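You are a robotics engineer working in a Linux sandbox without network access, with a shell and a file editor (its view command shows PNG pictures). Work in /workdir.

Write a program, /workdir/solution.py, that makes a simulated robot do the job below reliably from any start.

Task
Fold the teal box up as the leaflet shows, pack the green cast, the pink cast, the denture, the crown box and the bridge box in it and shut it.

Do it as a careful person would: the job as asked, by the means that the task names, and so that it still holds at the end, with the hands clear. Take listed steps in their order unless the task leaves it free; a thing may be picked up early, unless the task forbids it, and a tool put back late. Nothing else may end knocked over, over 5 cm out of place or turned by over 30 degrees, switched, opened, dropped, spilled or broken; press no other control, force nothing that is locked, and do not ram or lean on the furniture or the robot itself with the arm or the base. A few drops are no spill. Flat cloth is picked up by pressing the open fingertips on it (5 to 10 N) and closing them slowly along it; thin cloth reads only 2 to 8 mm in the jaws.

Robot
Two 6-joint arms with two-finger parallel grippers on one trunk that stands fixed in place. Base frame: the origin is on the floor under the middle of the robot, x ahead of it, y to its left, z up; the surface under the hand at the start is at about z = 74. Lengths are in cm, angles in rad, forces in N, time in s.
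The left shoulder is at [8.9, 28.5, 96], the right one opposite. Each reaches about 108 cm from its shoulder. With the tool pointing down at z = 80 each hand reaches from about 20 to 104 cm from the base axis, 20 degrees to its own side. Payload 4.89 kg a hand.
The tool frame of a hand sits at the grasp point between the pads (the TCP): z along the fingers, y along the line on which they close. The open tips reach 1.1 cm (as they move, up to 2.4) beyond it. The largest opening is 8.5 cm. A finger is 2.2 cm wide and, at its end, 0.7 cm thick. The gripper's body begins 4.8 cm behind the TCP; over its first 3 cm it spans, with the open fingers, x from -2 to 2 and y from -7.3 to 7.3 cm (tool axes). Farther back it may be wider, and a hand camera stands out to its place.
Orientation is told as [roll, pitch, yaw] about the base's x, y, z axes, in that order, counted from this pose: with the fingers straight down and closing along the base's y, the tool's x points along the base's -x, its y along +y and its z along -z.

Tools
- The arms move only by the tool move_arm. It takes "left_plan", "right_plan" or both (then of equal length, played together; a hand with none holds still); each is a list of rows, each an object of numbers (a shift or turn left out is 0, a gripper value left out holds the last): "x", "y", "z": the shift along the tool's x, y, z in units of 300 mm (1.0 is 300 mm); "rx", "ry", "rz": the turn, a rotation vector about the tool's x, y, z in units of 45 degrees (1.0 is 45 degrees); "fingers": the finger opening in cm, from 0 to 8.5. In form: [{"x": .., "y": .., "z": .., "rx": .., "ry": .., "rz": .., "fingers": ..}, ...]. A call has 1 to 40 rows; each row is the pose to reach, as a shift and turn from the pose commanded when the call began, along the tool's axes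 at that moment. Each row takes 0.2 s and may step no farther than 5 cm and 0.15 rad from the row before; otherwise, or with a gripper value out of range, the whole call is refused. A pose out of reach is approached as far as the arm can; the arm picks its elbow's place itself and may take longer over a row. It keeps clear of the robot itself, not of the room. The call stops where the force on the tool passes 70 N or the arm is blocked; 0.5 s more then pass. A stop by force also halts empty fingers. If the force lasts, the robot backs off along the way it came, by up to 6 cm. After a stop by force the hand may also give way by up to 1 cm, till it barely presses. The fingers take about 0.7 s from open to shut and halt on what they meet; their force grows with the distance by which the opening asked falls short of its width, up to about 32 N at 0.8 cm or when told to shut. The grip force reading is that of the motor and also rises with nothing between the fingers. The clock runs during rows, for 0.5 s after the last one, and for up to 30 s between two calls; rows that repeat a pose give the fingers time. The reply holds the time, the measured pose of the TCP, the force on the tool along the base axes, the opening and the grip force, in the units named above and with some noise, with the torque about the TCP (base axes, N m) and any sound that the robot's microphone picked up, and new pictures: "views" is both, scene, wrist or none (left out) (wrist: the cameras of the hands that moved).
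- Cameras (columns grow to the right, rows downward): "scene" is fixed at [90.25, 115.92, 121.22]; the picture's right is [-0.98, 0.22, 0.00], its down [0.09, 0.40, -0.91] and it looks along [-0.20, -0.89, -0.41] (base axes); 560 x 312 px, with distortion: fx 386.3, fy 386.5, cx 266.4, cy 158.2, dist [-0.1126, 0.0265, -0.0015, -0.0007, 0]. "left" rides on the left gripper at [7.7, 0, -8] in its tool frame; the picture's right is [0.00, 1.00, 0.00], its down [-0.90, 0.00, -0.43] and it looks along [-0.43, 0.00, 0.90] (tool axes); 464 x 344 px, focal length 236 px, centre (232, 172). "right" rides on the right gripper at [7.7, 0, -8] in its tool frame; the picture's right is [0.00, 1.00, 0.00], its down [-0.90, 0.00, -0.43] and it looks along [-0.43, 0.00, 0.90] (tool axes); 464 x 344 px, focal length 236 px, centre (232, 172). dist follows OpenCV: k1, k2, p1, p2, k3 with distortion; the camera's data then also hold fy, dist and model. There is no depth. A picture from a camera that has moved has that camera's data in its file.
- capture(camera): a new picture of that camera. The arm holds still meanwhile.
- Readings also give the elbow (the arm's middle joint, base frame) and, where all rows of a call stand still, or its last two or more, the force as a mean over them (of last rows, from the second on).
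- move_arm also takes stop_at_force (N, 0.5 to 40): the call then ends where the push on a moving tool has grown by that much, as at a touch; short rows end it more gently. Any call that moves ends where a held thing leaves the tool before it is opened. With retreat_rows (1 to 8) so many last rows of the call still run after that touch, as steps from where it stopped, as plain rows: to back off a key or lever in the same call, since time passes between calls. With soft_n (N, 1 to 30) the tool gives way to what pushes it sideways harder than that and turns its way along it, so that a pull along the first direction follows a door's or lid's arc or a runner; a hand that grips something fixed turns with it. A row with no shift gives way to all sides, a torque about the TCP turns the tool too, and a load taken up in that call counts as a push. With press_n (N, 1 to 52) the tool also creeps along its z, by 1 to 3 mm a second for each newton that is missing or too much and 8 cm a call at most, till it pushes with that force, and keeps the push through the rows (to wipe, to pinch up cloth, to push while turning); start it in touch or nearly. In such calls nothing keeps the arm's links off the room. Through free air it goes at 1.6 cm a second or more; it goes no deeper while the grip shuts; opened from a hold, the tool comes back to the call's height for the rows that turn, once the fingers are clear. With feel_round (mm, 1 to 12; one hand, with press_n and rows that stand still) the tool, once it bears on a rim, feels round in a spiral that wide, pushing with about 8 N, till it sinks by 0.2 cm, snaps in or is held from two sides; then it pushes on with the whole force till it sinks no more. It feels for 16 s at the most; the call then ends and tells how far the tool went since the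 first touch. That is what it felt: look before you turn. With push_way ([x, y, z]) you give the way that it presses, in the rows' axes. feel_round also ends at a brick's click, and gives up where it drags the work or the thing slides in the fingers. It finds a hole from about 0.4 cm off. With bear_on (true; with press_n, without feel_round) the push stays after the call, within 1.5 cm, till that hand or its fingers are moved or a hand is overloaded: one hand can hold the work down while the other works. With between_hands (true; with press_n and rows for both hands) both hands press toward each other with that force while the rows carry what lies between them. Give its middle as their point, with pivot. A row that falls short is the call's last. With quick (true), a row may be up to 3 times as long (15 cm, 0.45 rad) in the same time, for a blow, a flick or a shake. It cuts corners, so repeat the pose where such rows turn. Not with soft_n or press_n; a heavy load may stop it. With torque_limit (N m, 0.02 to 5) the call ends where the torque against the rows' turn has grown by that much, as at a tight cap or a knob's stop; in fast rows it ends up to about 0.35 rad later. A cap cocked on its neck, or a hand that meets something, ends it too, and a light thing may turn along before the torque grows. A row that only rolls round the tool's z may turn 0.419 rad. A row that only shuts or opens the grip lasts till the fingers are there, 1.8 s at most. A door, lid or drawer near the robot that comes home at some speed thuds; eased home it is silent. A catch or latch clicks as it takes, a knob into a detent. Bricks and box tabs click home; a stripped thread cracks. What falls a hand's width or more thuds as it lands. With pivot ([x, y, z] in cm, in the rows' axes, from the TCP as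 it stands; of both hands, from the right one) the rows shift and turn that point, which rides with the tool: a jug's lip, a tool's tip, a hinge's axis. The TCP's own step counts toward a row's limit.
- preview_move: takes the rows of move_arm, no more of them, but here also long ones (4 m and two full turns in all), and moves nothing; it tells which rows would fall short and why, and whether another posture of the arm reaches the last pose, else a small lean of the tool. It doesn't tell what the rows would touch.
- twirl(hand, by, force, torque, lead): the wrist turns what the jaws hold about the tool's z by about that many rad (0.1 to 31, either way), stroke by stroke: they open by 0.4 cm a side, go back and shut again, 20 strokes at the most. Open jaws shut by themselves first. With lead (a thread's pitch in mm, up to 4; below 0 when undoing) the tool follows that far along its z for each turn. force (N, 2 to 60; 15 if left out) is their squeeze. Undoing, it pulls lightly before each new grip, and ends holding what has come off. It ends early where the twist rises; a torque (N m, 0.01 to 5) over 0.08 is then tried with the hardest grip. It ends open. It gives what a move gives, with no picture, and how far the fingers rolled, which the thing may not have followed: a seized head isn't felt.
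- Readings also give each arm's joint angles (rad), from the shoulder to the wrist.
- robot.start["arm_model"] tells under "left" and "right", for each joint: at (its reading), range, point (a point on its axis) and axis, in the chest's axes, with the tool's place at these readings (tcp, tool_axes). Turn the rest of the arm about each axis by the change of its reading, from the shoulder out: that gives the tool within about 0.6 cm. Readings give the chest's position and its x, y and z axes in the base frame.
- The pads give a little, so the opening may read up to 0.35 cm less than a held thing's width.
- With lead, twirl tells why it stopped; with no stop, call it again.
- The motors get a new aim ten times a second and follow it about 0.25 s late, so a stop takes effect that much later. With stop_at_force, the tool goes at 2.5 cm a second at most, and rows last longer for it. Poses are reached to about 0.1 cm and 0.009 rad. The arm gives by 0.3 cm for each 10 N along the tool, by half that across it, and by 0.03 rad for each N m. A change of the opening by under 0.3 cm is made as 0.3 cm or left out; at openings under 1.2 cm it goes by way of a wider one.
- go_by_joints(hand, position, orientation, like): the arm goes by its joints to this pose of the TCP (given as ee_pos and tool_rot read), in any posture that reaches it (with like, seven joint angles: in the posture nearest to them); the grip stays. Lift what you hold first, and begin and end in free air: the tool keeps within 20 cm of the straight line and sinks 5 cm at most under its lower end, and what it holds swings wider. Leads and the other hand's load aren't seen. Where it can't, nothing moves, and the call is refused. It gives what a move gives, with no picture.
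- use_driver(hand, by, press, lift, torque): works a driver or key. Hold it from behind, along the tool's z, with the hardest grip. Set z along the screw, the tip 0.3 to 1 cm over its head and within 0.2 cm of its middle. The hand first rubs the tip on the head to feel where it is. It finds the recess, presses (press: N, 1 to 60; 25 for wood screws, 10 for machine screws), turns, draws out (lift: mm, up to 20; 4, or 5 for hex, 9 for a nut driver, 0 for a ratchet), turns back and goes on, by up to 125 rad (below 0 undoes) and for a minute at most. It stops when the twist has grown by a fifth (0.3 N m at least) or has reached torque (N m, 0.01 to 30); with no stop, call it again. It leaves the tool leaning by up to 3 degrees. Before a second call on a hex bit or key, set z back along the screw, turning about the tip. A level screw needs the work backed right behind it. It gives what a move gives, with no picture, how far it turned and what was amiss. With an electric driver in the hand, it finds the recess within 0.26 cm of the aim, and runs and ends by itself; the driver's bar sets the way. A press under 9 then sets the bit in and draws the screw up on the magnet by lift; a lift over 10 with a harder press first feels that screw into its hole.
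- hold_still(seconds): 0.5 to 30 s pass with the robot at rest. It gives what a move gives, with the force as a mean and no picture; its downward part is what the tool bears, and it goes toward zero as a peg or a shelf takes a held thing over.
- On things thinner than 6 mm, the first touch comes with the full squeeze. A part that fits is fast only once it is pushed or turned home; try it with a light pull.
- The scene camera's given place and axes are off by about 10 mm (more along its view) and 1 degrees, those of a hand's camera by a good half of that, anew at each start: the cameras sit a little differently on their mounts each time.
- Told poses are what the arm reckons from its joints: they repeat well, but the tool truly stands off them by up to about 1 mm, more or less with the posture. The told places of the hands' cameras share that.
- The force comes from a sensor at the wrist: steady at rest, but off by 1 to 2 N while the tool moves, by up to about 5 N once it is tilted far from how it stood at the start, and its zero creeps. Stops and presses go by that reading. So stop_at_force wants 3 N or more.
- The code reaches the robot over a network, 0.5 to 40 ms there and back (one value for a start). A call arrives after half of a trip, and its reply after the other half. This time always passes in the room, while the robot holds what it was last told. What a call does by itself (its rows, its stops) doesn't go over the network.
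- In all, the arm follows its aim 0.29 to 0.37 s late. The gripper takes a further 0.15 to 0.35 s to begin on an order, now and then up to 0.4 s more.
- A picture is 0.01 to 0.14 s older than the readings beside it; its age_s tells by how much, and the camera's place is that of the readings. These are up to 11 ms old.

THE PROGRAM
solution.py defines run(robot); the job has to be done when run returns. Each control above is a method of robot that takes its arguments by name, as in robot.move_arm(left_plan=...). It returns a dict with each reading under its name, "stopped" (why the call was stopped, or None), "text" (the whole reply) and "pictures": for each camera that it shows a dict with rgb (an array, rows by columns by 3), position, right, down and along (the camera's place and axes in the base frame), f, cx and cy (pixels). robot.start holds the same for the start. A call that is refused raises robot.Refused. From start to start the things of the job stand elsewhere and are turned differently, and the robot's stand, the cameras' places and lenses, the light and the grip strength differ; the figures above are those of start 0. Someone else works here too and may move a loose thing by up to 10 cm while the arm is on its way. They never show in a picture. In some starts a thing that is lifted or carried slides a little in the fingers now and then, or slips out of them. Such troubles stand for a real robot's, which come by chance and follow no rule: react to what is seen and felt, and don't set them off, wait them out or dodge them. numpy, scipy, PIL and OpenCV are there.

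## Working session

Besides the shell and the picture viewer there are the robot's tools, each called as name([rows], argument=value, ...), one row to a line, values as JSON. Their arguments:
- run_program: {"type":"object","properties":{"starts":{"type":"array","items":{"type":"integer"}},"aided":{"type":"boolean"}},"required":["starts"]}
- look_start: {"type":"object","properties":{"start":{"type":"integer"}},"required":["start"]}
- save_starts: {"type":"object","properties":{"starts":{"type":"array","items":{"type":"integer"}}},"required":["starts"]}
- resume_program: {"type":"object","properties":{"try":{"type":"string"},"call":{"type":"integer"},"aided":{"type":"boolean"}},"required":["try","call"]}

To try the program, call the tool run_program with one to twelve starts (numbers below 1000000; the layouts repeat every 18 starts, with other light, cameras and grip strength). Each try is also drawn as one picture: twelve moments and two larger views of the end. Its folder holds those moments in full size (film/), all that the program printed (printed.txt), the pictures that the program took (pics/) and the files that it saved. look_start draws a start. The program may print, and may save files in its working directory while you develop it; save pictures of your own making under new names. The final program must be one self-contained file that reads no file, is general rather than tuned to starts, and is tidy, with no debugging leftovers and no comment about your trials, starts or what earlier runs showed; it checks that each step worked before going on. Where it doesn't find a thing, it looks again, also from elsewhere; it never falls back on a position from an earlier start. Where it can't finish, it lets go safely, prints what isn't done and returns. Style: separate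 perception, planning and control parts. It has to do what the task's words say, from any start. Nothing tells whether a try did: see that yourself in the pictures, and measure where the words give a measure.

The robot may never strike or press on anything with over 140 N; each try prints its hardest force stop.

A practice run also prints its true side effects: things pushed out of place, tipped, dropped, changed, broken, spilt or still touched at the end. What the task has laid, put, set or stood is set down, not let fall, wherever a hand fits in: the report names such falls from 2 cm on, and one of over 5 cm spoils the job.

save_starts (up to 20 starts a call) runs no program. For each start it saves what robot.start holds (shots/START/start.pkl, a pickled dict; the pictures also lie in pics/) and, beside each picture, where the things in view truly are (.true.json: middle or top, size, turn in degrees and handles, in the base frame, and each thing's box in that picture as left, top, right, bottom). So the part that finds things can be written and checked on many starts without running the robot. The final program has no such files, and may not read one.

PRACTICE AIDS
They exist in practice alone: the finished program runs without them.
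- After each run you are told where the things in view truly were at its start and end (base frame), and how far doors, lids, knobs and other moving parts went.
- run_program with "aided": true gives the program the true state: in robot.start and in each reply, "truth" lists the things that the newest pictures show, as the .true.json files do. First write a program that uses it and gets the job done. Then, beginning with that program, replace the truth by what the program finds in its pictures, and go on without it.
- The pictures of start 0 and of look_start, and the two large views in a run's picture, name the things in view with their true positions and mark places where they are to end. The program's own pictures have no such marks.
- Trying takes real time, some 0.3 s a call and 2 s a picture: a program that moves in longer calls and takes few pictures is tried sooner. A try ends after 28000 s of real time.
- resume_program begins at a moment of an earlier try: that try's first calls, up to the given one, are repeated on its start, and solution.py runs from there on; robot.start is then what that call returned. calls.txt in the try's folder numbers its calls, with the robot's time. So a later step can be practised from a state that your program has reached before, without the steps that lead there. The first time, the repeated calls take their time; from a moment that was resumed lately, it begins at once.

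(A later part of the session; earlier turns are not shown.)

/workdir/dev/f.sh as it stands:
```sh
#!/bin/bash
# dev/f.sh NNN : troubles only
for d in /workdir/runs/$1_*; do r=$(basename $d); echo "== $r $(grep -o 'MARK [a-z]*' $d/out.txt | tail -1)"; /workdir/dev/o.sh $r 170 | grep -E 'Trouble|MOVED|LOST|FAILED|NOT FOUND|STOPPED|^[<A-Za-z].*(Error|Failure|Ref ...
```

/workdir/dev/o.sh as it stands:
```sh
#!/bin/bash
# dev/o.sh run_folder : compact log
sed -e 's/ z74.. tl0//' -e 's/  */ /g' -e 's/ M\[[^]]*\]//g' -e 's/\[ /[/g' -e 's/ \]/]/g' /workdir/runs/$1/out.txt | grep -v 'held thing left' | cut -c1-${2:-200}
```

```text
truly, parts that move: teal box left side turns from 90 (shut) to 0 (open) degrees: 0 at the start, 0 to 156.7 on the way, 90 at the end; teal box left front ear turns from 90 (shut) to 0 (open) degrees: -0 at the start, -64.5 to 143.4 on the way, 89.6 at the end; teal box left back ear turns from 90 (shut) to 0 (open) degrees: 0 at the start, -64.5 to 148.1 on the way, 89.5 at the end; teal box right front ear turns from 90 (shut) to 0 (open) degrees: -0 at the start, -68.1 to 144 on the way, 89.6 at the end; teal box inner wall turns from 90 (shut) to 0 (open) degrees: -0 at the start, -0 to 108.8 on the way, 88.6 at the end; teal box wall top turns from 90 (shut) to 0 (open) degrees: -0 at the start, -0 to 98.4 on the way, 90.6 at the end; teal box front wall turns from 90 (shut) to 0 (open) degrees: -0 at the start, -0 to 90.7 on the way, 89.5 at the end; teal box back wall turns from 90 (shut) to 0 (open) degrees: -0 at the start, -0 to 90.4 on the way, 87.6 at the end

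start 333: the program ran to its end; ended at 844 s after 393 calls; force stops 0; side effects: none; picture: runs/072_start333/film.png
truly, at the start (base frame, cm): teal box middle [70.4, 24.1, 74.1], turned -35.0 degrees; green cast middle [97.1, 59.7, 75.3], turned -35.0 degrees; teal box inside top [70.5, 24.2, 74.3], turned -35.0 degrees; pink cast middle [112.1, 47.7, 75.3], turned 89.0 degrees; denture middle [50.1, 0.2, 75.0], turned -6.0 degrees; crown box middle [41.9, 4.0, 75.1], turned 147.0 degrees; bridge box middle [64.2, -2.4, 75.1], turned -61.0 degrees; teal box inner wall middle [60.6, 10.1, 74.1], turned to -0.0 degrees (shut 90.0, open 0.0); teal box left back ear middle [66.5, 40.0, 74.1], turned to 0.0 degrees (shut 90.0, open 0.0); teal box left lid wing middle [73.6, 48.3, 74.1], turned to 0.0 degrees (shut 90.0, open 0.0); teal box wall top middle [62.4, 12.6, 74.1], turned to -0.0 degrees (shut 90.0, open 0.0); teal box front wall middle [64.2, 15.1, 74.1], turned to -0.0 degrees (shut 90.0, open 0.0); teal box left side middle [60.3, 31.2, 74.1], turned to 0.0 degrees (shut 90.0, open 0.0); teal box right front ear middle [74.4, 8.1, 74.1], turned to -0.0 degrees (shut 90.0, open 0.0); teal box back wall middle [76.7, 33.0, 74.1], turned to -0.0 degrees (shut 90.0, open 0.0); teal box lid middle [82.7, 41.5, 74.1], turned to 0.0 degrees (shut 90.0, open 0.0)
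truly, at the end (base frame, cm): teal box left lid wing middle [47.9, 12.8, 77.7], turned to 88.2 degrees (shut 90.0, open 0.0); teal box right lid wing middle [56.8, -3.4, 77.7], turned to 88.2 degrees (shut 90.0, open 0.0); teal box left side middle [47.4, 13.0, 76.9], turned to 90.1 degrees (shut 90.0, open 0.0); teal box right side middle [56.7, -3.9, 76.9], turned to 90.0 degrees (shut 90.0, open 0.0); teal box lid middle [52.7, 4.9, 79.8], turned to 91.1 degrees (shut 90.0, open 0.0); teal box wall top middle [45.2, 0.7, 79.6], turned to 91.1 degrees (shut 90.0, open 0.0); teal box back wall middle [59.3, 8.5, 76.9], turned to 87.6 degrees (shut 90.0, open 0.0); teal box inner wall middle [45.5, 0.9, 76.9], turned to 88.1 degrees (shut 90.0, open 0.0); teal box front wall middle [44.9, 0.6, 76.9], turned to 89.5 degrees (shut 90.0, open 0.0); leaflet middle [97.0, -2.1, 87.3], turned -145.0 degrees
truly, parts that move: teal box inner wall turns from 90 (shut) to 0 (open) degrees: -0 at the start, -0 to 108.8 on the way, 88.1 at the end; teal box left back ear turns from 90 (shut) to 0 (open) degrees: 0 at the start, -64.7 to 147.8 on the way, 89.5 at the end; teal box left lid wing turns from 90 (shut) to 0 (open) degrees: 0 at the start, 0 to 118.7 on the way, 88.2 at the end; teal box wall top turns from 90 (shut) to 0 (open) degrees: -0 at the start, -0 to 98.5 on the way, 91.1 at the end; teal box front wall turns from 90 (shut) to 0 (open) degrees: -0 at the start, -0 to 90.8 on the way, 89.5 at the end; teal box left side turns from 90 (shut) to 0 (open) degrees: 0 at the start, 0 to 156.7 on the way, 90.1 at the end; teal box right front ear turns from 90 (shut) to 0 (open) degrees: -0 at the start, -67.2 to 143.6 on the way, 89.6 at the end; teal box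 back wall turns from 90 (shut) to 0 (open) degrees: -0 at the start, -0 to 90.4 on the way, 87.6 at the end

start 238: the program ran to its end; ended at 829 s after 409 calls; force stops 0; side effects: none; picture: runs/072_start238/film.png
truly, at the start (base frame, cm): teal box middle [72.3, 25.7, 74.1], turned -42.0 degrees; green cast middle [95.4, 56.3, 75.3], turned -20.0 degrees; teal box inside top [72.4, 25.9, 74.3], turned -42.0 degrees; pink cast middle [105.8, 49.0, 75.3], turned 177.0 degrees; denture middle [65.8, -3.2, 75.0], turned -110.0 degrees; crown box middle [50.4, 3.0, 75.1], turned -1.0 degrees; bridge box middle [47.6, 11.2, 75.1], turned -110.0 degrees; teal box left side middle [63.1, 34.1, 74.1], turned to -0.0 degrees (shut 90.0, open 0.0); teal box left back ear middle [70.3, 42.0, 74.1], turned to 0.0 degrees (shut 90.0, open 0.0); teal box left front ear middle [55.9, 26.1, 74.1], turned to -0.0 degrees (shut 90.0, open 0.0); teal box left lid wing middle [78.5, 49.4, 74.1], turned to 0.0 degrees (shut 90.0, open 0.0); teal box back wall middle [79.6, 33.8, 74.1], turned to -0.0 degrees (shut 90.0, open 0.0); teal box front wall middle [65.0, 17.6, 74.1], turned to -0.0 degrees (shut 90.0, open 0.0); teal box inner wall middle [60.8, 13.1, 74.1], turned to -0.0 degrees (shut 90.0, open 0.0); teal box wall top middle [62.9, 15.3, 74.1], turned to -0.0 degrees (shut 90.0, open 0.0); teal box lid middle [86.6, 41.5, 74.1], turned to 0.0 degrees (shut 90.0, open 0.0)
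truly, at the end (base frame, cm): teal box middle [53.8, -0.3, 74.1], turned -59.0 degrees; green cast middle [56.9, 2.6, 75.6], turned 51.0 degrees; teal box inside top [54.0, -0.2, 74.3], turned -59.0 degrees; pink cast middle [76.6, -34.7, 76.7], turned 12.0 degrees; denture middle [67.9, -25.0, 75.0], turned 120.0 degrees; crown box middle [79.0, -27.9, 75.1], turned -60.0 degrees; bridge box middle [69.9, -36.0, 75.1], turned -150.0 degrees; teal box right side middle [58.7, -8.6, 76.9], turned to 90.0 degrees (shut 90.0, open 0.0); teal box right lid wing middle [74.7, -0.3, 83.6], turned to 48.6 degrees (shut 90.0, open 0.0); leaflet middle [98.6, -7.0, 87.3], turned -141.0 degrees; teal box right back ear middle [64.1, -2.0, 76.9], turned to 86.2 degrees (shut 90.0, open 0.0); teal box wall top middle [47.1, -4.3, 79.7], turned to 90.1 degrees (shut 90.0, open 0.0); teal box back wall middle [62.7, 5.0, 75.8], turned to 37.2 degrees (shut 90.0, open 0.0); teal box inner wall middle [47.4, -4.1, 76.9], turned to 89.2 degrees (shut 90.0, open 0.0)
truly, parts that move: teal box left side turns from 90 (shut) to 0 (open) degrees: -0 at the start, -0 to 155.8 on the way, 90 at the end; teal box left back ear turns from 90 (shut) to 0 (open) degrees: 0 at the start, -61.6 to 147.3 on the way, 86.1 at the end; teal box left front ear turns from 90 (shut) to 0 (open) degrees: -0 at the start, -61.6 to 144.1 on the way, 89.6 at the end; teal box left lid wing turns from 90 (shut) to 0 (open) degrees: 0 at the start, 0 to 118.6 on the way, 52.5 at the end; teal box back wall turns from 90 (shut) to 0 (open) degrees: -0 at the start, -0 to 88.4 on the way, 37.2 at the end; teal box front wall turns from 90 (shut) to 0 (open) degrees: -0 at the start, -0 to 90.8 on the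 way, 89.5 at the end; teal box inner wall turns from 90 (shut) to 0 (open) degrees: -0 at the start, -0 to 108.7 on the way, 89.2 at the end; teal box wall top turns from 90 (shut) to 0 (open) degrees: -0 at the start, -0 to 98.4 on the way, 90.1 at the end

start 268: the program ran to its end; ended at 822 s after 382 calls; force stops 0; side effects: none; picture: runs/072_start268/film.png
truly, at the start (base frame, cm): teal box middle [65.3, 19.3, 74.1], turned -22.0 degrees; green cast middle [90.5, 57.6, 75.3], turned 100.0 degrees; teal box inside top [65.3, 19.5, 74.3], turned -22.0 degrees; pink cast middle [109.5, 57.4, 75.3], turned 163.0 degrees; denture middle [62.8, -9.1, 75.0], turned -154.0 degrees; crown box middle [78.0, -5.4, 75.1], turned -56.0 degrees; bridge box middle [41.4, 0.6, 75.1], turned -70.0 degrees; teal box left lid wing middle [62.7, 43.6, 74.1], turned to 0.0 degrees (shut 90.0, open 0.0); teal box left back ear middle [57.7, 33.9, 74.1], turned to 0.0 degrees (shut 90.0, open 0.0); teal box left side middle [53.7, 23.9, 74.1], turned to 0.0 degrees (shut 90.0, open 0.0); teal box lid middle [73.1, 39.1, 74.1], turned to -0.0 degrees (shut 90.0, open 0.0); teal box back wall middle [69.3, 29.5, 74.1], turned to -0.0 degrees (shut 90.0, open 0.0); teal box inner wall middle [59.0, 3.5, 74.1], turned to -0.0 degrees (shut 90.0, open 0.0); teal box lid flap middle [76.8, 48.4, 74.1], turned to 0.0 degrees (shut 90.0, open 0.0); teal box wall top middle [60.1, 6.3, 74.1], turned to -0.0 degrees (shut 90.0, open 0.0); teal box right front ear middle [72.8, 4.7, 74.1], turned to -0.0 degrees (shut 90.0, open 0.0)
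truly, at the end (base frame, cm): teal box left lid wing middle [48.1, 12.9, 77.7], turned to 88.2 degrees (shut 90.0, open 0.0); teal box right lid wing middle [57.2, -3.3, 77.7], turned to 88.1 degrees (shut 90.0, open 0.0); teal box left side middle [47.6, 13.1, 76.9], turned to 90.0 degrees (shut 90.0, open 0.0); teal box right side middle [57.1, -3.8, 76.9], turned to 90.0 degrees (shut 90.0, open 0.0); teal box lid middle [53.0, 5.0, 79.8], turned to 91.1 degrees (shut 90.0, open 0.0); teal box wall top middle [45.5, 0.8, 79.6], turned to 92.1 degrees (shut 90.0, open 0.0); teal box back wall middle [59.5, 8.7, 76.9], turned to 87.6 degrees (shut 90.0, open 0.0); teal box lid flap middle [46.2, 1.2, 77.7], turned to 88.5 degrees (shut 90.0, open 0.0); teal box inner wall middle [45.8, 1.0, 76.9], turned to 87.2 degrees (shut 90.0, open 0.0); teal box front wall middle [45.2, 0.6, 76.9], turned to 89.5 degrees (shut 90.0, open 0.0)
truly, parts that move: teal box left lid wing turns from 90 (shut) to 0 (open) degrees: 0 at the start, 0 to 119.8 on the way, 88.2 at the end; teal box left back ear turns from 90 (shut) to 0 (open) degrees: 0 at the start, -64.7 to 147.7 on the way, 89.5 at the end; teal box left side turns from 90 (shut) to 0 (open) degrees: 0 at the start, 0 to 156.7 on the way, 90 at the end; teal box lid turns from 90 (shut) to 0 (open) degrees: -0 at the start, -0.1 to 91.1 on the way, 91.1 at the end; teal box back wall turns from 90 (shut) to 0 (open) degrees: -0 at the start, -0 to 90.4 on the way, 87.6 at the end; teal box inner wall turns from 90 (shut) to 0 (open) degrees: -0 at the start, -0 to 108.8 on the way, 87.2 at the end; teal box lid flap turns from 90 (shut) to 0 (open) degrees: 0 at the start, 0 to 109.1 on the way, 88.5 at the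 end; teal box wall top turns from 90 (shut) to 0 (open) degrees: -0 at the start, -0 to 98.4 on the way, 92.1 at the end

start 352: the program ran to its end; ended at 894 s after 431 calls; force stops 0; side effects: none; picture: runs/072_start352/film.png
truly, at the start (base frame, cm): teal box middle [76.0, 34.3, 74.1], turned -15.0 degrees; green cast middle [106.1, 68.1, 75.3], turned 134.0 degrees; teal box inside top [76.0, 34.5, 74.3], turned -15.0 degrees; pink cast middle [107.3, 48.9, 75.3], turned -176.0 degrees; denture middle [67.4, -4.4, 75.0], turned -79.0 degrees; crown box middle [46.0, 8.7, 75.1], turned 37.0 degrees; bridge box middle [53.0, 3.4, 75.1], turned 97.0 degrees; teal box left back ear middle [66.7, 47.9, 74.1], turned to 0.0 degrees (shut 90.0, open 0.0); teal box left side middle [64.0, 37.5, 74.1], turned to 0.0 degrees (shut 90.0, open 0.0); teal box left front ear middle [61.3, 27.1, 74.1], turned to -0.0 degrees (shut 90.0, open 0.0); teal box left lid wing middle [70.6, 58.1, 74.1], turned to 0.0 degrees (shut 90.0, open 0.0); teal box inner wall middle [71.6, 17.8, 74.1], turned to -0.0 degrees (shut 90.0, open 0.0); teal box back wall middle [78.8, 44.9, 74.1], turned to -0.0 degrees (shut 90.0, open 0.0); teal box wall top middle [72.4, 20.8, 74.1], turned to -0.0 degrees (shut 90.0, open 0.0); teal box front wall middle [73.2, 23.7, 74.1], turned to -0.0 degrees (shut 90.0, open 0.0); teal box lid middle [81.4, 54.9, 74.1], turned to -0.0 degrees (shut 90.0, open 0.0)
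truly, at the end (base frame, cm): teal box left lid wing middle [47.6, 20.8, 77.7], turned to 88.1 degrees (shut 90.0, open 0.0); teal box right lid wing middle [57.2, 5.0, 77.7], turned to 88.2 degrees (shut 90.0, open 0.0); teal box left side middle [47.1, 21.0, 76.9], turned to 90.0 degrees (shut 90.0, open 0.0); teal box right side middle [57.2, 4.5, 76.9], turned to 90.2 degrees (shut 90.0, open 0.0); teal box lid middle [52.8, 13.1, 79.8], turned to 90.9 degrees (shut 90.0, open 0.0); teal box wall top middle [45.4, 8.6, 79.6], turned to 91.6 degrees (shut 90.0, open 0.0); teal box back wall middle [59.2, 17.0, 76.9], turned to 87.6 degrees (shut 90.0, open 0.0); teal box lid flap middle [46.1, 9.1, 77.7], turned to 88.6 degrees (shut 90.0, open 0.0); teal box inner wall middle [45.8, 8.8, 76.9], turned to 87.7 degrees (shut 90.0, open 0.0); teal box front wall middle [45.1, 8.5, 76.9], turned to 89.5 degrees (shut 90.0, open 0.0); leaflet middle [94.8, 12.0, 87.3], turned -133.0 degrees
truly, parts that move: teal box left back ear turns from 90 (shut) to 0 (open) degrees: 0 at the start, -67.6 to 148.2 on the way, 89.5 at the end; teal box left side turns from 90 (shut) to 0 (open) degrees: 0 at the start, 0 to 157.6 on the way, 90 at the end; teal box left front ear turns from 90 (shut) to 0 (open) degrees: -0 at the start, -67.6 to 145 on the way, 89.6 at the end; teal box left lid wing turns from 90 (shut) to 0 (open) degrees: 0 at the start, 0 to 113.2 on the way, 88.1 at the end; teal box inner wall turns from 90 (shut) to 0 (open) degrees: -0 at the start, -0 to 104.9 on the way, 87.7 at the end; teal box back wall turns from 90 (shut) to 0 (open) degrees: -0 at the start, -0 to 87.6 on the way, 87.6 at the end; teal box wall top turns from 90 (shut) to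 0 (open) degrees: -0 at the start, -0 to 98.5 on the way, 91.6 at the end; teal box front wall turns from 90 (shut) to 0 (open) degrees: -0 at the start, -0 to 90.8 on the way, 89.5 at the end

start 262: the program ran to its end; ended at 861 s after 412 calls; force stops 0; side effects: none; picture: runs/072_start262/film.png
truly, at the start (base frame, cm): teal box middle [76.0, 34.3, 74.1], turned -15.0 degrees; green cast middle [106.1, 68.1, 75.3], turned 134.0 degrees; teal box inside top [76.0, 34.5, 74.3], turned -15.0 degrees; pink cast middle [107.3, 48.9, 75.3], turned -176.0 degrees; denture middle [67.4, -4.4, 75.0], turned -79.0 degrees; crown box middle [46.0, 8.7, 75.1], turned 37.0 degrees; bridge box middle [53.0, 3.4, 75.1], turned 97.0 degrees; teal box left back ear middle [66.7, 47.9, 74.1], turned to 0.0 degrees (shut 90.0, open 0.0); teal box left side middle [64.0, 37.5, 74.1], turned to 0.0 degrees (shut 90.0, open 0.0); teal box left lid wing middle [70.6, 58.1, 74.1], turned to 0.0 degrees (shut 90.0, open 0.0); teal box left front ear middle [61.3, 27.1, 74.1], turned to -0.0 degrees (shut 90.0, open 0.0); teal box back wall middle [78.8, 44.9, 74.1], turned to -0.0 degrees (shut 90.0, open 0.0); teal box lid middle [81.4, 54.9, 74.1], turned to -0.0 degrees (shut 90.0, open 0.0); teal box inner wall middle [71.6, 17.8, 74.1], turned to -0.0 degrees (shut 90.0, open 0.0)
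truly, at the end (base frame, cm): teal box left lid wing middle [47.8, 21.7, 77.7], turned to 88.2 degrees (shut 90.0, open 0.0); teal box right lid wing middle [57.3, 5.7, 77.7], turned to 88.1 degrees (shut 90.0, open 0.0); teal box left side middle [47.3, 21.8, 76.9], turned to 90.1 degrees (shut 90.0, open 0.0); teal box right side middle [57.2, 5.2, 76.9], turned to 89.9 degrees (shut 90.0, open 0.0); teal box lid middle [52.9, 13.9, 79.8], turned to 91.0 degrees (shut 90.0, open 0.0); teal box wall top middle [45.5, 9.5, 79.7], turned to 90.1 degrees (shut 90.0, open 0.0); teal box back wall middle [59.4, 17.7, 76.9], turned to 87.6 degrees (shut 90.0, open 0.0); teal box lid flap middle [46.2, 9.9, 77.7], turned to 88.6 degrees (shut 90.0, open 0.0); teal box inner wall middle [45.8, 9.7, 76.9], turned to 89.1 degrees (shut 90.0, open 0.0); teal box front wall middle [45.2, 9.3, 76.9], turned to 89.5 degrees (shut 90.0, open 0.0); leaflet middle [94.5, 12.5, 87.3], turned -135.0 degrees
truly, parts that move: teal box left back ear turns from 90 (shut) to 0 (open) degrees: 0 at the start, -66.1 to 148.2 on the way, 89.5 at the end; teal box left side turns from 90 (shut) to 0 (open) degrees: 0 at the start, 0 to 157.2 on the way, 90.1 at the end; teal box left lid wing turns from 90 (shut) to 0 (open) degrees: 0 at the start, 0 to 118.3 on the way, 88.2 at the end; teal box left front ear turns from 90 (shut) to 0 (open) degrees: -0 at the start, -66.1 to 144.6 on the way, 89.6 at the end; teal box back wall turns from 90 (shut) to 0 (open) degrees: -0 at the start, -0 to 90.4 on the way, 87.6 at the end; teal box lid turns from 90 (shut) to 0 (open) degrees: -0 at the start, -0.2 to 91 on the way, 91 at the end; teal box inner wall turns from 90 (shut) to 0 (open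) degrees: -0 at the start, -0 to 108.7 on the way, 89.1 at the end; teal box right side turns from 90 (shut) to 0 (open) degrees: 0 at the start, 0 to 157 on the way, 89.9 at the end
```

```bash
cd /workdir; ls runs | tail -30; dev/f.sh 072 12 | head -120
```

```text
062_start158
062_start159
062_start160
062_start161
062_start162
062_start163
063_start164
063_start165
063_start166
063_start167
063_start168
063_start169
063_start170
063_start171
063_start172
063_start173
063_start174
063_start175
072_start172
072_start238
072_start262
072_start268
072_start279
072_start281
072_start287
072_start311
072_start333
072_start336
072_start345
072_start352
== 072_start172 MARK shut
[106 t=200] spot pink cast 1v true 107.3,48.9,74.0,-176 tilt 0 NOT FOUND
[108 t=206] spot pink cast 1v true 107.3,48.9,74.0,-176 tilt 0 NOT FOUND
[110 t=209] spot pink cast 1v true 107.3,48.9,74.0,-176 tilt 0 NOT FOUND
[112 t=214] spot pink cast 1v true 107.3,48.9,74.0,-176 tilt 0 NOT FOUND
[119 t=225] spot pink cast 3v true 107.3,48.9,74.0,-176 tilt 0 NOT FOUND
[126 t=235] spot pink cast 3v true 107.3,48.9,74.0,-176 tilt 0 NOT FOUND
[136 t=256] spot pink cast 1v true 107.3,48.9,74.0,-176 tilt 0 NOT FOUND
[138 t=263] spot pink cast 1v true 107.3,48.9,74.0,-176 tilt 0 NOT FOUND
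[140 t=266] spot pink cast 1v true 107.3,48.9,74.0,-176 tilt 0 NOT FOUND
[142 t=271] spot pink cast 1v true 107.3,48.9,74.0,-176 tilt 0 NOT FOUND
[149 t=282] spot pink cast 3v true 107.3,48.9,74.0,-176 tilt 0 NOT FOUND
[158 t=301] spot pink cast 1v true 107.3,48.9,74.0,-176 tilt 0 NOT FOUND
== 072_start238 MARK flap
[31 t=59] LOST r gap 0.00 intool [-3.13 2.27 6.43] yaw 4 tilt 0
 MOVED 338 pink cast [80. -39. 75.3] [73.5 -42.9 75.3] tilt 0 hand 11
 MOVED 341 pink cast [77.8 -42.3 76.7] [76.1 -43.4 76.7] tilt 109 hand 6
[341 t=723] TAKE FAILED 7.41 [-0.1 -0.04 0.]
[352 t=740] TAKE FAILED 7.41 [-0.05 -0.03 -0.03]
[361 t=754] TAKE FAILED 7.41 [-0. -0.06 0.02]
[370 t=768] TAKE FAILED 7.41 [-0. -0.02 -0.02]
[379 t=783] TAKE FAILED 7.41 [-0.03 0.02 0.04]
[388 t=797] TAKE FAILED 7.45 [-0.05 0. -0.04]
[397 t=811] TAKE FAILED 7.41 [0.05 -0.01 0.11]
[406 t=825] TAKE FAILED 7.49 [0.03 0.06 0.]
<run_path>.Failure: the pink cast could not be packed
== 072_start262 MARK shut
== 072_start268 MARK shut
== 072_start279 MARK shut
== 072_start281 MARK shut
== 072_start287 MARK shut
[124 t=271] LOST r gap 0.00 intool [4.11 1.8 3.71] yaw -175 tilt 0
 MOVED 343 denture [77. -29. 75.] [78.3 -22.4 75.] tilt 0 hand 8
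[345 t=741] TAKE FAILED 8.51 [-0.04 -0.04 -0.]
== 072_start311 MARK shut
== 072_start333 MARK shut
== 072_start336 MARK shut
 MOVED 27 bridge box [53.3 10.8 75.1] [50.4 16.1 75.1] tilt 0 hand 7
[29 t=63] TAKE FAILED 6.24 [0.01 -0.03 0.]
== 072_start345 MARK shut
 MOVED 37 crown box [47. -1.3 75.1] [52.8 0.3 75.1] tilt 0 hand 6
[39 t=84] TAKE FAILED 6.61 [0.02 0.01 -0.06]
 MOVED 374 bridge box [70.2 -36. 75.1] [67.4 -32.1 75.1] tilt 0 hand 9
[376 t=801] LOST r gap 0.00 intool [0.21 -7.68 3.75] yaw 11 tilt 0
== 072_start352 MARK shut
 MOVED 118 pink cast [89.8 44.9 75.3] [95.3 40.7 75.3] tilt 0 hand 7
[120 t=233] TAKE FAILED 7.45 [-0.01 -0. 0.]
```

```bash
cd /workdir; cat dev/o.sh; cat dev/f.sh; dev/o.sh 072_start238 | tail -60
```

```text
#!/bin/bash
# dev/o.sh run_folder : compact log
sed -e 's/ z74.. tl0//' -e 's/  */ /g' -e 's/ M\[[^]]*\]//g' -e 's/\[ /[/g' -e 's/ \]/]/g' /workdir/runs/$1/out.txt | grep -v 'held thing left' | cut -c1-${2:-200}
#!/bin/bash
# dev/f.sh NNN : troubles only
for d in /workdir/runs/$1_*; do r=$(basename $d); echo "== $r $(grep -o 'MARK [a-z]*' $d/out.txt | tail -1)"; /workdir/dev/o.sh $r 170 | grep -E 'Trouble|MOVED|LOST|FAILED|NOT FOUND|STOPPED|^[<A-Za-z].*(Error|Failure|Refused)|mm 0.[2-9]' | uniq | head -${2:-6}; done
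[227 t=473] look box 53.5,-0.0,-59.3 err -0.00,0.00,-0.0 | true LS=84 RS=84 LFE=84 RFE=83 LBE=-33 RBE=-36 FW=44 WT=1 IW=1 | seen FW=43 IW=3
[227 t=473] ==== MARK raised 09:57:32
 HEARD 248 click, click
[256 t=525] look box 53.6,-0.0,-59.6 err 0.03,0.02,0.0 | true LS=90 RS=90 LFE=90 RFE=90 LBE=-33 RBE=-36 FW=90 WT=90 IW=89 | seen FW=89
[256 t=525] ==== MARK front 09:58:35
[269 t=553] look box 53.6,-0.0,-59.7 err 0.06,-0.00,0.1 | true LS=90 RS=90 LFE=90 RFE=90 LBE=-33 RBE=86 FW=90 WT=90 IW=89 | seen RS=92 RBE=90
[282 t=581] look box 53.6,-0.0,-59.8 err 0.04,-0.02,0.2 | true LS=90 RS=90 LFE=90 RFE=90 LBE=86 RBE=86 FW=90 WT=90 IW=89 | seen LS=90 LBE=89
[282 t=581] ==== MARK backears 09:59:34
[308 t=650] look box 53.7,-0.3,-59.3 err 0.06,-0.01,0.1 | true LS=90 RS=90 LFE=90 RFE=90 LBE=86 RBE=86 FW=90 WT=90 IW=89 BW=37 LW=52 RW=49 | seen BW=37 LW=51 RW=53
[308 t=650] ==== MARK wings 10:01:06
[322 t=681] look box 53.8,-0.3,-59.3 err 0.07,0.03,-0.1 | true LS=90 RS=90 LFE=90 RFE=90 LBE=86 RBE=86 FW=90 WT=90 IW=89 BW=37 FLAP=53 LW=52 RW=49 | seen BW=37 LID=2 FLAP=48
[322 t=681] ==== MARK flap 10:01:38
[325 t=688] spot green cast 1v true 57.3,-25.8,74.0,50 tilt 0 err 0.08,0.04,-0 m0.07
[328 t=695] taken r gap 4.99 intool [0.07 -0.05 2.13] yaw -179 tilt 0
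[329 t=699] carried r gap 4.99 intool [0.17 -0.02 2.1] yaw -179 tilt 0
[331 t=703] down -0.02
[335 t=708] spot green cast 1v true 56.9,2.6,74.3,51 tilt 0 err 0.13,0.20,-2 m0.09 inbox -0.11,-0.07,0 mis 0.18
[337 t=713] spot pink cast 1v true 80.0,-39.0,74.0,-81 tilt 0 err 0.01,-0.06,0 m0.08
 MOVED 338 pink cast [80. -39. 75.3] [73.5 -42.9 75.3] tilt 0 hand 11
 MOVED 341 pink cast [77.8 -42.3 76.7] [76.1 -43.4 76.7] tilt 109 hand 6
[341 t=723] TAKE FAILED 7.41 [-0.1 -0.04 0.]
[344 t=726] spot pink cast 1v true 75.9,-43.5,73.5,-39 tilt 109 err -0.02,-0.82,174 m0.58
[346 t=729] spot pink cast 1v true 75.9,-43.5,73.5,-39 tilt 109 err 0.54,-0.00,-172 m0.41
[348 t=730] spot pink cast 1v true 75.9,-43.5,73.5,-39 tilt 109 err 0.60,0.04,-174 m0.39
[352 t=740] TAKE FAILED 7.41 [-0.05 -0.03 -0.03]
[355 t=744] spot pink cast 1v true 76.6,-42.4,73.5,-33 tilt 109 err 0.49,0.15,-172 m0.38
[357 t=744] spot pink cast 1v true 76.6,-42.4,73.5,-33 tilt 109 err 0.48,0.13,-172 m0.38
[361 t=754] TAKE FAILED 7.41 [-0. -0.06 0.02]
[364 t=758] spot pink cast 1v true 76.9,-41.2,73.5,-25 tilt 109 err 0.58,0.22,-176 m0.38
[366 t=759] spot pink cast 1v true 76.9,-41.2,73.5,-25 tilt 109 err 0.56,0.20,-173 m0.40
[370 t=768] TAKE FAILED 7.41 [-0. -0.02 -0.02]
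[373 t=772] spot pink cast 1v true 77.2,-39.9,73.5,-19 tilt 109 err 0.48,0.28,-173 m0.38
[375 t=773] spot pink cast 1v true 77.2,-39.9,73.5,-19 tilt 109 err 0.46,0.24,-173 m0.38
[379 t=783] TAKE FAILED 7.41 [-0.03 0.02 0.04]
[382 t=786] spot pink cast 1v true 77.4,-38.6,73.5,-12 tilt 109 err 0.44,0.31,-172 m0.38
[384 t=787] spot pink cast 1v true 77.4,-38.6,73.5,-12 tilt 109 err 0.40,0.30,-172 m0.37
[388 t=797] TAKE FAILED 7.45 [-0.05 0. -0.04]
[391 t=800] spot pink cast 1v true 77.3,-37.3,73.5,-5 tilt 109 err 0.42,0.35,-170 m0.38
[393 t=802] spot pink cast 1v true 77.3,-37.3,73.5,-5 tilt 109 err 0.43,0.38,-170 m0.37
[397 t=811] TAKE FAILED 7.41 [0.05 -0.01 0.11]
[400 t=815] spot pink cast 1v true 77.0,-36.0,73.5,4 tilt 109 err 0.37,0.36,-172 m0.37
[402 t=816] spot pink cast 1v true 77.0,-36.0,73.5,4 tilt 109 err 0.37,0.39,-172 m0.38
[406 t=825] TAKE FAILED 7.49 [0.03 0.06 0.]
[409 t=829] spot pink cast 1v true 76.6,-34.7,73.5,12 tilt 109 err 0.36,0.43,-174 m0.36
Traceback (most recent call last):
 File "solution.py", line 2430, in run
 try: main(job,st['tag'] if st else None)
 ~~~~^^^^^^^^^^^^^^^^^^^^^^^^^^^^^^^
 File "solution.py", line 2440, in main
 for n,f in S[names.index(tag)+1 if tag else 0:names.index(CFG.get('last','shut'))+1]: f(); mark(job,n)
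 ~^^
 File "solution.py", line 2437, in <lambda>
 ('packed',lambda:job.pack()),('shut',F.shut)]
 ~~~~~~~~^^
 File "solution.py", line 2268, in pack
 self.carrier.pack(self.unpacked()[0])
 ~~~~~~~~~~~~~~~~~^^^^^^^^^^^^^^^^^^^^
 File "solution.py", line 1786, in pack
 raise Failure(f"the {name} could not be packed")
<run_path>.Failure: the pink cast could not be packed
```

```bash
cd /workdir; cat dev/src/f_job.py | sed -n 1,330p
```

```text
# ======================================================================================
# The job
# ======================================================================================

class Carrier:
    """Takes the things from place to place."""

    HOVER = 11.0

    def __init__(self, hands, lookout):
        self.hands, self.lookout = hands, lookout

    def park(self, name, route):
        """Sets a thing down clear of the box's route; tells whether that worked."""
        def plan(thing):
            return plan_parking(thing, route, self.lookout.bench, self.lookout.others(name))

        return any(self.bring(name, plan) for _ in range(5))

    def pack(self, name):
        """Sets a thing in its place in the box; each new attempt allows it to be farther off.

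        One that lies in the box where the fingers can't get at it stays there.
        """
        def plan(thing):
            return plan_packing(thing, self.lookout.box, self.lookout.others(name))

        for allowed in (0.45, 0.55, 0.65, 0.8, 1.0, 1.3, 2.0, 3.0):
            if plan(self.lookout.things[name]) is None and not self.park(name, [self.lookout.box]):
                break
            arrived = self.bring(name, plan, prop=0.7 if allowed < 1.0 else 2.7)
            if arrived and misplacement(self.lookout.things[name], self.lookout.box) < allowed:
                return
        if not is_inside(self.lookout.things[name], self.lookout.box):
            raise Failure(f"the {name} could not be packed")

    def bring(self, name, plan, prop=np.inf):
        """Takes a thing and sets it down as planned; tells whether that worked.

        A thing that touches down higher than prop, or whose box has gone, is put back on the table.
        """
        lookout = self.lookout
        transfer = self.approach(name, plan)
        if transfer is None:
            return False
        hand, goal = transfer.hand, lookout.things[name].moved(transfer.leave @ inverse(transfer.take))
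        carried = self.take(transfer) and self.carry(name, transfer)
        box_gone = carried and is_inside(goal, lookout.box) and not lookout.has_box_stayed(lookout.view(hand))
        arrived = carried and not box_gone and self.set_down(transfer) < prop and self.is_loaded(hand)
        if not arrived and self.is_loaded(hand):
            self.put_back(name, transfer)
        self.let_go(transfer)
        if arrived:
            lookout.things[name] = goal
        if box_gone:
            lookout.find_box_again()
        elif arrived and is_inside(goal, lookout.box):
            lookout.look_into_box(hand)
        else:
            self.look_for(name, hand)
        return arrived

    def obstacles(self, name):
        return list_obstacles(self.lookout.box, self.lookout.bench, self.lookout.others(name))

    def look_for(self, name, hand):
        lookout = self.lookout
        if not lookout.spot(name, [lookout.view(hand)]):
            lookout.search(name)
        if is_inside(lookout.things[name], lookout.box):
            lookout.look_into_box(hand)

    def approach(self, name, plan):
        """Gets a hand over a thing and sees from there that it is still in its place."""
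        for _ in range(4):
            thing = self.lookout.things[name]
            transfer = plan(thing)
            if transfer is None:
                return None
            hand, (hover, _) = transfer.hand, backed_off((transfer.take, None), self.HOVER)
            self.lookout.give_room(hand)
            self.hands.travel(hand, hover, WIDE_OPEN)
            if not is_inside(thing, self.lookout.box):
                self.look_for(name, hand)
            take = thing.motion_to(self.lookout.things[name]) @ transfer.take
            if is_near(self.hands.aim[hand], backed_off((take, None), self.HOVER)[0]):
                return replace(transfer, take=take)
        return None

    def is_loaded(self, hand):
        return self.hands.gap[hand] == 0 and self.hands.opening(hand) > 1.5

    def take(self, transfer):
        hands, hand = self.hands, transfer.hand
        around = (transfer.take, min(transfer.width + transfer.play, WIDE_OPEN))
        hands.move(hand, [backed_off(around, 8)] * 2 + [backed_off(around, 5.5)] * 2)
        if not hands.creep({hand: [around]}):
            return False
        hands.set_gap(hand, 0.0)
        if abs(hands.opening(hand) - transfer.width) < transfer.tolerance:
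            return True
        hands.set_gap(hand, around[1])
        return False

    def carry(self, name, transfer):
        """Tells whether the thing got to above its goal."""
        hands, hand = self.hands, transfer.hand
        way = plan_carry(transfer, self.lookout.bench, self.obstacles(name))
        if not hands.follow({hand: way}, CARRYING, carrying=True):
            hands.wait(1)
        if not self.is_loaded(hand):
            print(f"The {name} has slipped out of the fingers.")
            thing = self.lookout.things[name]
            self.lookout.things[name] = replace(thing.moved(hands.where(hand) @ inverse(transfer.take)), z=TABLE)
        return is_near(hands.where(hand), way[-1][0]) and self.is_loaded(hand)

    def set_down(self, transfer):
        """Lowers the hand till its load touches; tells how far above the planned height that was."""
        hands, hand = self.hands, transfer.hand
        here = hands.aim[hand]
        lowest = transfer.leave if is_near(at_level(here, transfer.leave), transfer.leave) else here
        hands.creep({hand: [(shifted(at_level(lowest, transfer.leave), -0.3 * Z), None)]}, 3.5)
        hands.aim[hand] = hands.where(hand)
        return (hands.where(hand) - transfer.leave)[2, 3]

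    def put_back(self, name, transfer):
        """Sets a load down where the hand is, if the table is free there, or else where it was taken."""
        back = replace(transfer, take=self.hands.aim[transfer.hand], leave=transfer.take, lift=3.0)
        if is_over_obstacle(back.take[:3, 3], self.obstacles(name)):
            self.carry(name, back)
        self.set_down(back)

    def let_go(self, transfer):
        hands, hand = self.hands, transfer.hand
        hands.set_gap(hand, min(max(hands.opening(hand), transfer.width) + 0.8, WIDE_OPEN))
        here = (hands.aim[hand], None)
        hands.move(hand, [backed_off(here, 7), (backed_off(here, self.HOVER)[0], WIDE_OPEN)] + [(None, None)] * 2)


class Slider:
    """Slides the flat blank over the table under pressing fingertips."""

    HOVER = 26.0

    def __init__(self, hands, lookout):
        self.hands, self.lookout = hands, lookout

    def slide(self, goal, slack):
        """Brings the blank to a place, stage by stage, to within some cm and twice as many degrees."""
        for _ in range(10):
            blank = self.lookout.box
            to_turn = abs(wrap(goal.yaw - blank.yaw))
            if np.hypot(goal.x - blank.x, goal.y - blank.y) < slack and to_turn < 2 * slack:
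                return
            self.stage(blank, blank_between(blank, goal, 1 / np.ceil(max(to_turn, 1) / 50)))
        raise Failure("the blank could not be slid to the work place")

    def stage(self, blank, goal):
        hands, lookout = self.hands, self.lookout
        points = plan_press_points(blank, goal)

        def ways(box, *heights):
            return {hand: placed(box.frame, [above(point, z) for z in heights]) for hand, point in points.items()}

        if len(points) == 1:
            lookout.give_room(*points)
        hands.move_both({hand: plan_travel(hand, hands.aim[hand], *way[0])
                         for hand, way in ways(blank, self.HOVER).items()})
        lookout.follow_blank(points, blank)
        if not is_near(lookout.box.frame, blank.frame):
            return
        blank = lookout.box
        hands.move_both(ways(blank, 4))
        if hands.creep(ways(blank, 0.3)):
            boxes = plan_drag(blank, goal, points)
            hands.drag({hand: [ways(box, -0.2)[hand][0] for box in boxes[:1] * 5 + boxes + boxes[-1:]]
                        for hand in points}, 14)
            blank = boxes[-1]
        hands.move_both(ways(blank, 1), SLOW)
        hands.move_both(ways(blank, self.HOVER))
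        lookout.follow_blank(points, blank)


class Folder:
    """Folds the box and shuts it; ways are given in the box frame."""

    def __init__(self, hands, lookout):
        self.hands, self.lookout = hands, lookout

    def angle(self, name):
        return self.lookout.box.angles.get(name, 0.0)

    def expect(self, angles):
        self.lookout.box = self.lookout.box.folded(angles)

    def at_box(self, ways):
        return {hand: placed(self.lookout.box.frame, way) for hand, way in ways.items()}

    def move(self, **ways):
        self.hands.move_both(self.at_box(ways))

    def work(self, step=SLOW, **ways):
        self.hands.move_both(self.at_box(ways), step, free=False)

    def withdraw(self, first):
        """Both hands rise from the box, one after the other, and go to where they see it."""
        for hand in (first, OTHER[first]):
            self.hands.follow({hand: [(shifted(self.hands.aim[hand], 3 * Z), None)]})
        self.hands.move_both({hand: [(shifted(aim, excess(TABLE + 15, aim[2, 3]) * Z), None),
                                     self.lookout.standby(hand), (None, None)]
                              for hand, aim in self.hands.aim.items()})

    def until(self, done, action, hand, ranges, task):
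        """Repeats an action of a hand until a look at the box shows that it has worked."""
        for attempt in range(4):
            try:
                action(attempt)
            except Failure as trouble:
                print(f"Trouble while trying to {task}: {trouble}.")
                self.hands.release()
            self.withdraw(hand)
            self.lookout.look_at_box(ranges)
            if done():
                return
        raise Failure(f"could not {task}")

    def hold_down(self, holder, holding, **starts):
        """A hand bears on the box's floor; the other one may come down to a start at the same time."""
        self.move(**{holder: [above(holding, 13), above(holding, 6.5)]},
                  **{hand: [above(start, 6.5)] for hand, start in starts.items()})
        ways = {hand: [above(start, 0.3)] for hand, start in {holder: holding, **starts}.items()}
        if not self.hands.creep(self.at_box(ways), 10):
            raise Failure("something is under the fingers")
        self.hands.press(holder, 30, bear_on=True)

    def come_down(self, hand, start, holding):
        """One hand comes to the start of its way while the other one holds the box down."""
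        self.move(**{hand: [above(start, 13)]})
        self.hold_down(OTHER[hand], holding, **{hand: start})

    def scoop(self, hand, edge, holding):
        """Feels for the table and for a flat panel's edge, and gets the fingers under the panel."""
        frame, start = self.lookout.box.frame, plan_bite(edge, -0.7)
        self.come_down(hand, start, holding)
        self.hands.press(hand, 4)
        level = (self.hands.where(hand) - frame @ start[0])[2, 3] - 0.15

        def skim(way):
            self.work(**{hand: [above(waypoint, level) for waypoint in way]})

        skim([plan_bite(edge, -0.5)] * 3)
        unloaded, outward = self.hands.force(hand), frame[:3, :3] @ vec(*edge.outward, 0)
        for bite in steps(0.2, 1.2, 0.25):
            skim([plan_bite(edge, bite)] * 3)
            push = (self.hands.force(hand) - unloaded) @ outward
            if push > 1.5:
                bite += (6 - push) / 20
                break
        skim(plan_scoop(edge, bite))

    # ---- The steps of the leaflet ----

    def fold(self):
        self.lookout.calibrate([self.lookout.view(hand) for hand in SIDE])
        for hand in ("right", "left"):
            self.fold_side(hand)
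        for hand in ("right", "left"):
            self.fold_ear(hand, "front")
        self.raise_front()
        self.roll_front()
        for hand in ("right", "left"):
            self.fold_ear(hand, "back")
        self.fold_wings()
        self.fold_flap()

    def fold_side(self, hand):
        """The side is laid almost flat on the floor, so that it springs back to upright."""
        name, holding = f"{hand} side", plan_hold(OTHER[hand], -SIDE[hand] * 4, 0, 12)

        def action(attempt):
            first = 20 if self.angle(name) < 28 else self.angle(name) - 20
            way = plan_side(hand, first, 160 + 3 * attempt)
            if self.angle(name) < 28:
                self.scoop(hand, side_edge(hand), holding)
            else:
                self.come_down(hand, beside(way[0], SIDE[hand] * 2, 0, 0), holding)
            self.work(FAST, **{hand: way})
            self.hands.wait(6)
            self.work(FAST, **{hand: plan_side(hand, 152, 72)})
            self.expect({f"{hand} {end} ear": -35 for end in ("front", "back")})

        self.until(lambda: self.angle(name) > 84, action, hand, {name: (0, 108)}, f"fold the {name}")

    def fold_ear(self, hand, end):
        name = f"{hand} {end} ear"
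        holding = plan_hold(OTHER[hand], -SIDE[hand] * 4, 2.5 if end == "front" else -0.5, 10, gap=6)

        def action(_):
            way = plan_ear(hand, end, -60, 150)
            self.come_down(hand, way[0], holding)
            self.work(**{hand: way})
            self.hands.wait(5)
            self.work(FAST, **{hand: plan_ear(hand, end, 140, 60)})

        self.until(lambda: self.angle(name) > 66, action, hand,
                   {f"{hand} side": (66, 102), name: (-42, 90)}, f"fold the {name}")
        self.expect({name: 86})

    def raise_front(self):
        def action(_):
            self.scoop("right", FRONT_EDGE, FRONT_HOLD)
            self.work(right=plan_front(16, 99))
            self.hands.wait(2)
            way = plan_front(94, 45, 8)
            self.work(right=way + [beside(way[-1], 0, -3, 0)])

        self.until(lambda: self.angle("front wall") > 25, action, "right",
                   {"front wall": (0, 90), "inner wall": (0, 24)}, "raise the front wall")

    def roll_front(self):
        """Rolls the inner wall over the ears and locks it."""
        def action(_):
            way = plan_roll(45, 140)
            start = beside(way[0], 0, -3, 0)
            self.come_down("right", start, FRONT_HOLD)
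            self.work(right=[start] + way)
            way = plan_roll(145, 250)
            for index in range(0, len(way), 2):
                self.work(right=way[index:index + 2])
                if np.linalg.norm(self.hands.force("right")) > 30:
```

```bash
cd /workdir; sed -n 334,346p runs/072_start238/calls.txt | cut -c1-700; ls runs/072_start238 runs/072_start238/pics | tail -40
```

```text
334 707.5 s move_arm
335 707.5 s capture
336 712.9 s move_arm
337 712.9 s capture
338 714.4 s move_arm
339 717.3 s move_arm
340 719.9 s move_arm
341 722.6 s move_arm
342 724.7 s move_arm
343 726.4 s move_arm
344 726.4 s capture
345 729.3 s move_arm
346 729.3 s capture
373_right.json
373_right.png
378_right.json
378_right.png
383_right.json
383_right.png
385_right.json
385_right.png
393_right.json
393_right.png
395_right.json
395_right.png
397_right.json
397_right.png
404_right.json
404_right.png
406_right.json
406_right.png
413_right.json
413_right.png
415_right.json
415_right.png
423_right.json
423_right.png
425_right.json
425_right.png
432_right.json
432_right.png
434_right.json
434_right.png
441_right.json
441_right.png
443_right.json
443_right.png
451_right.json
451_right.png
453_right.json
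453_right.png
460_right.json
460_right.png
```

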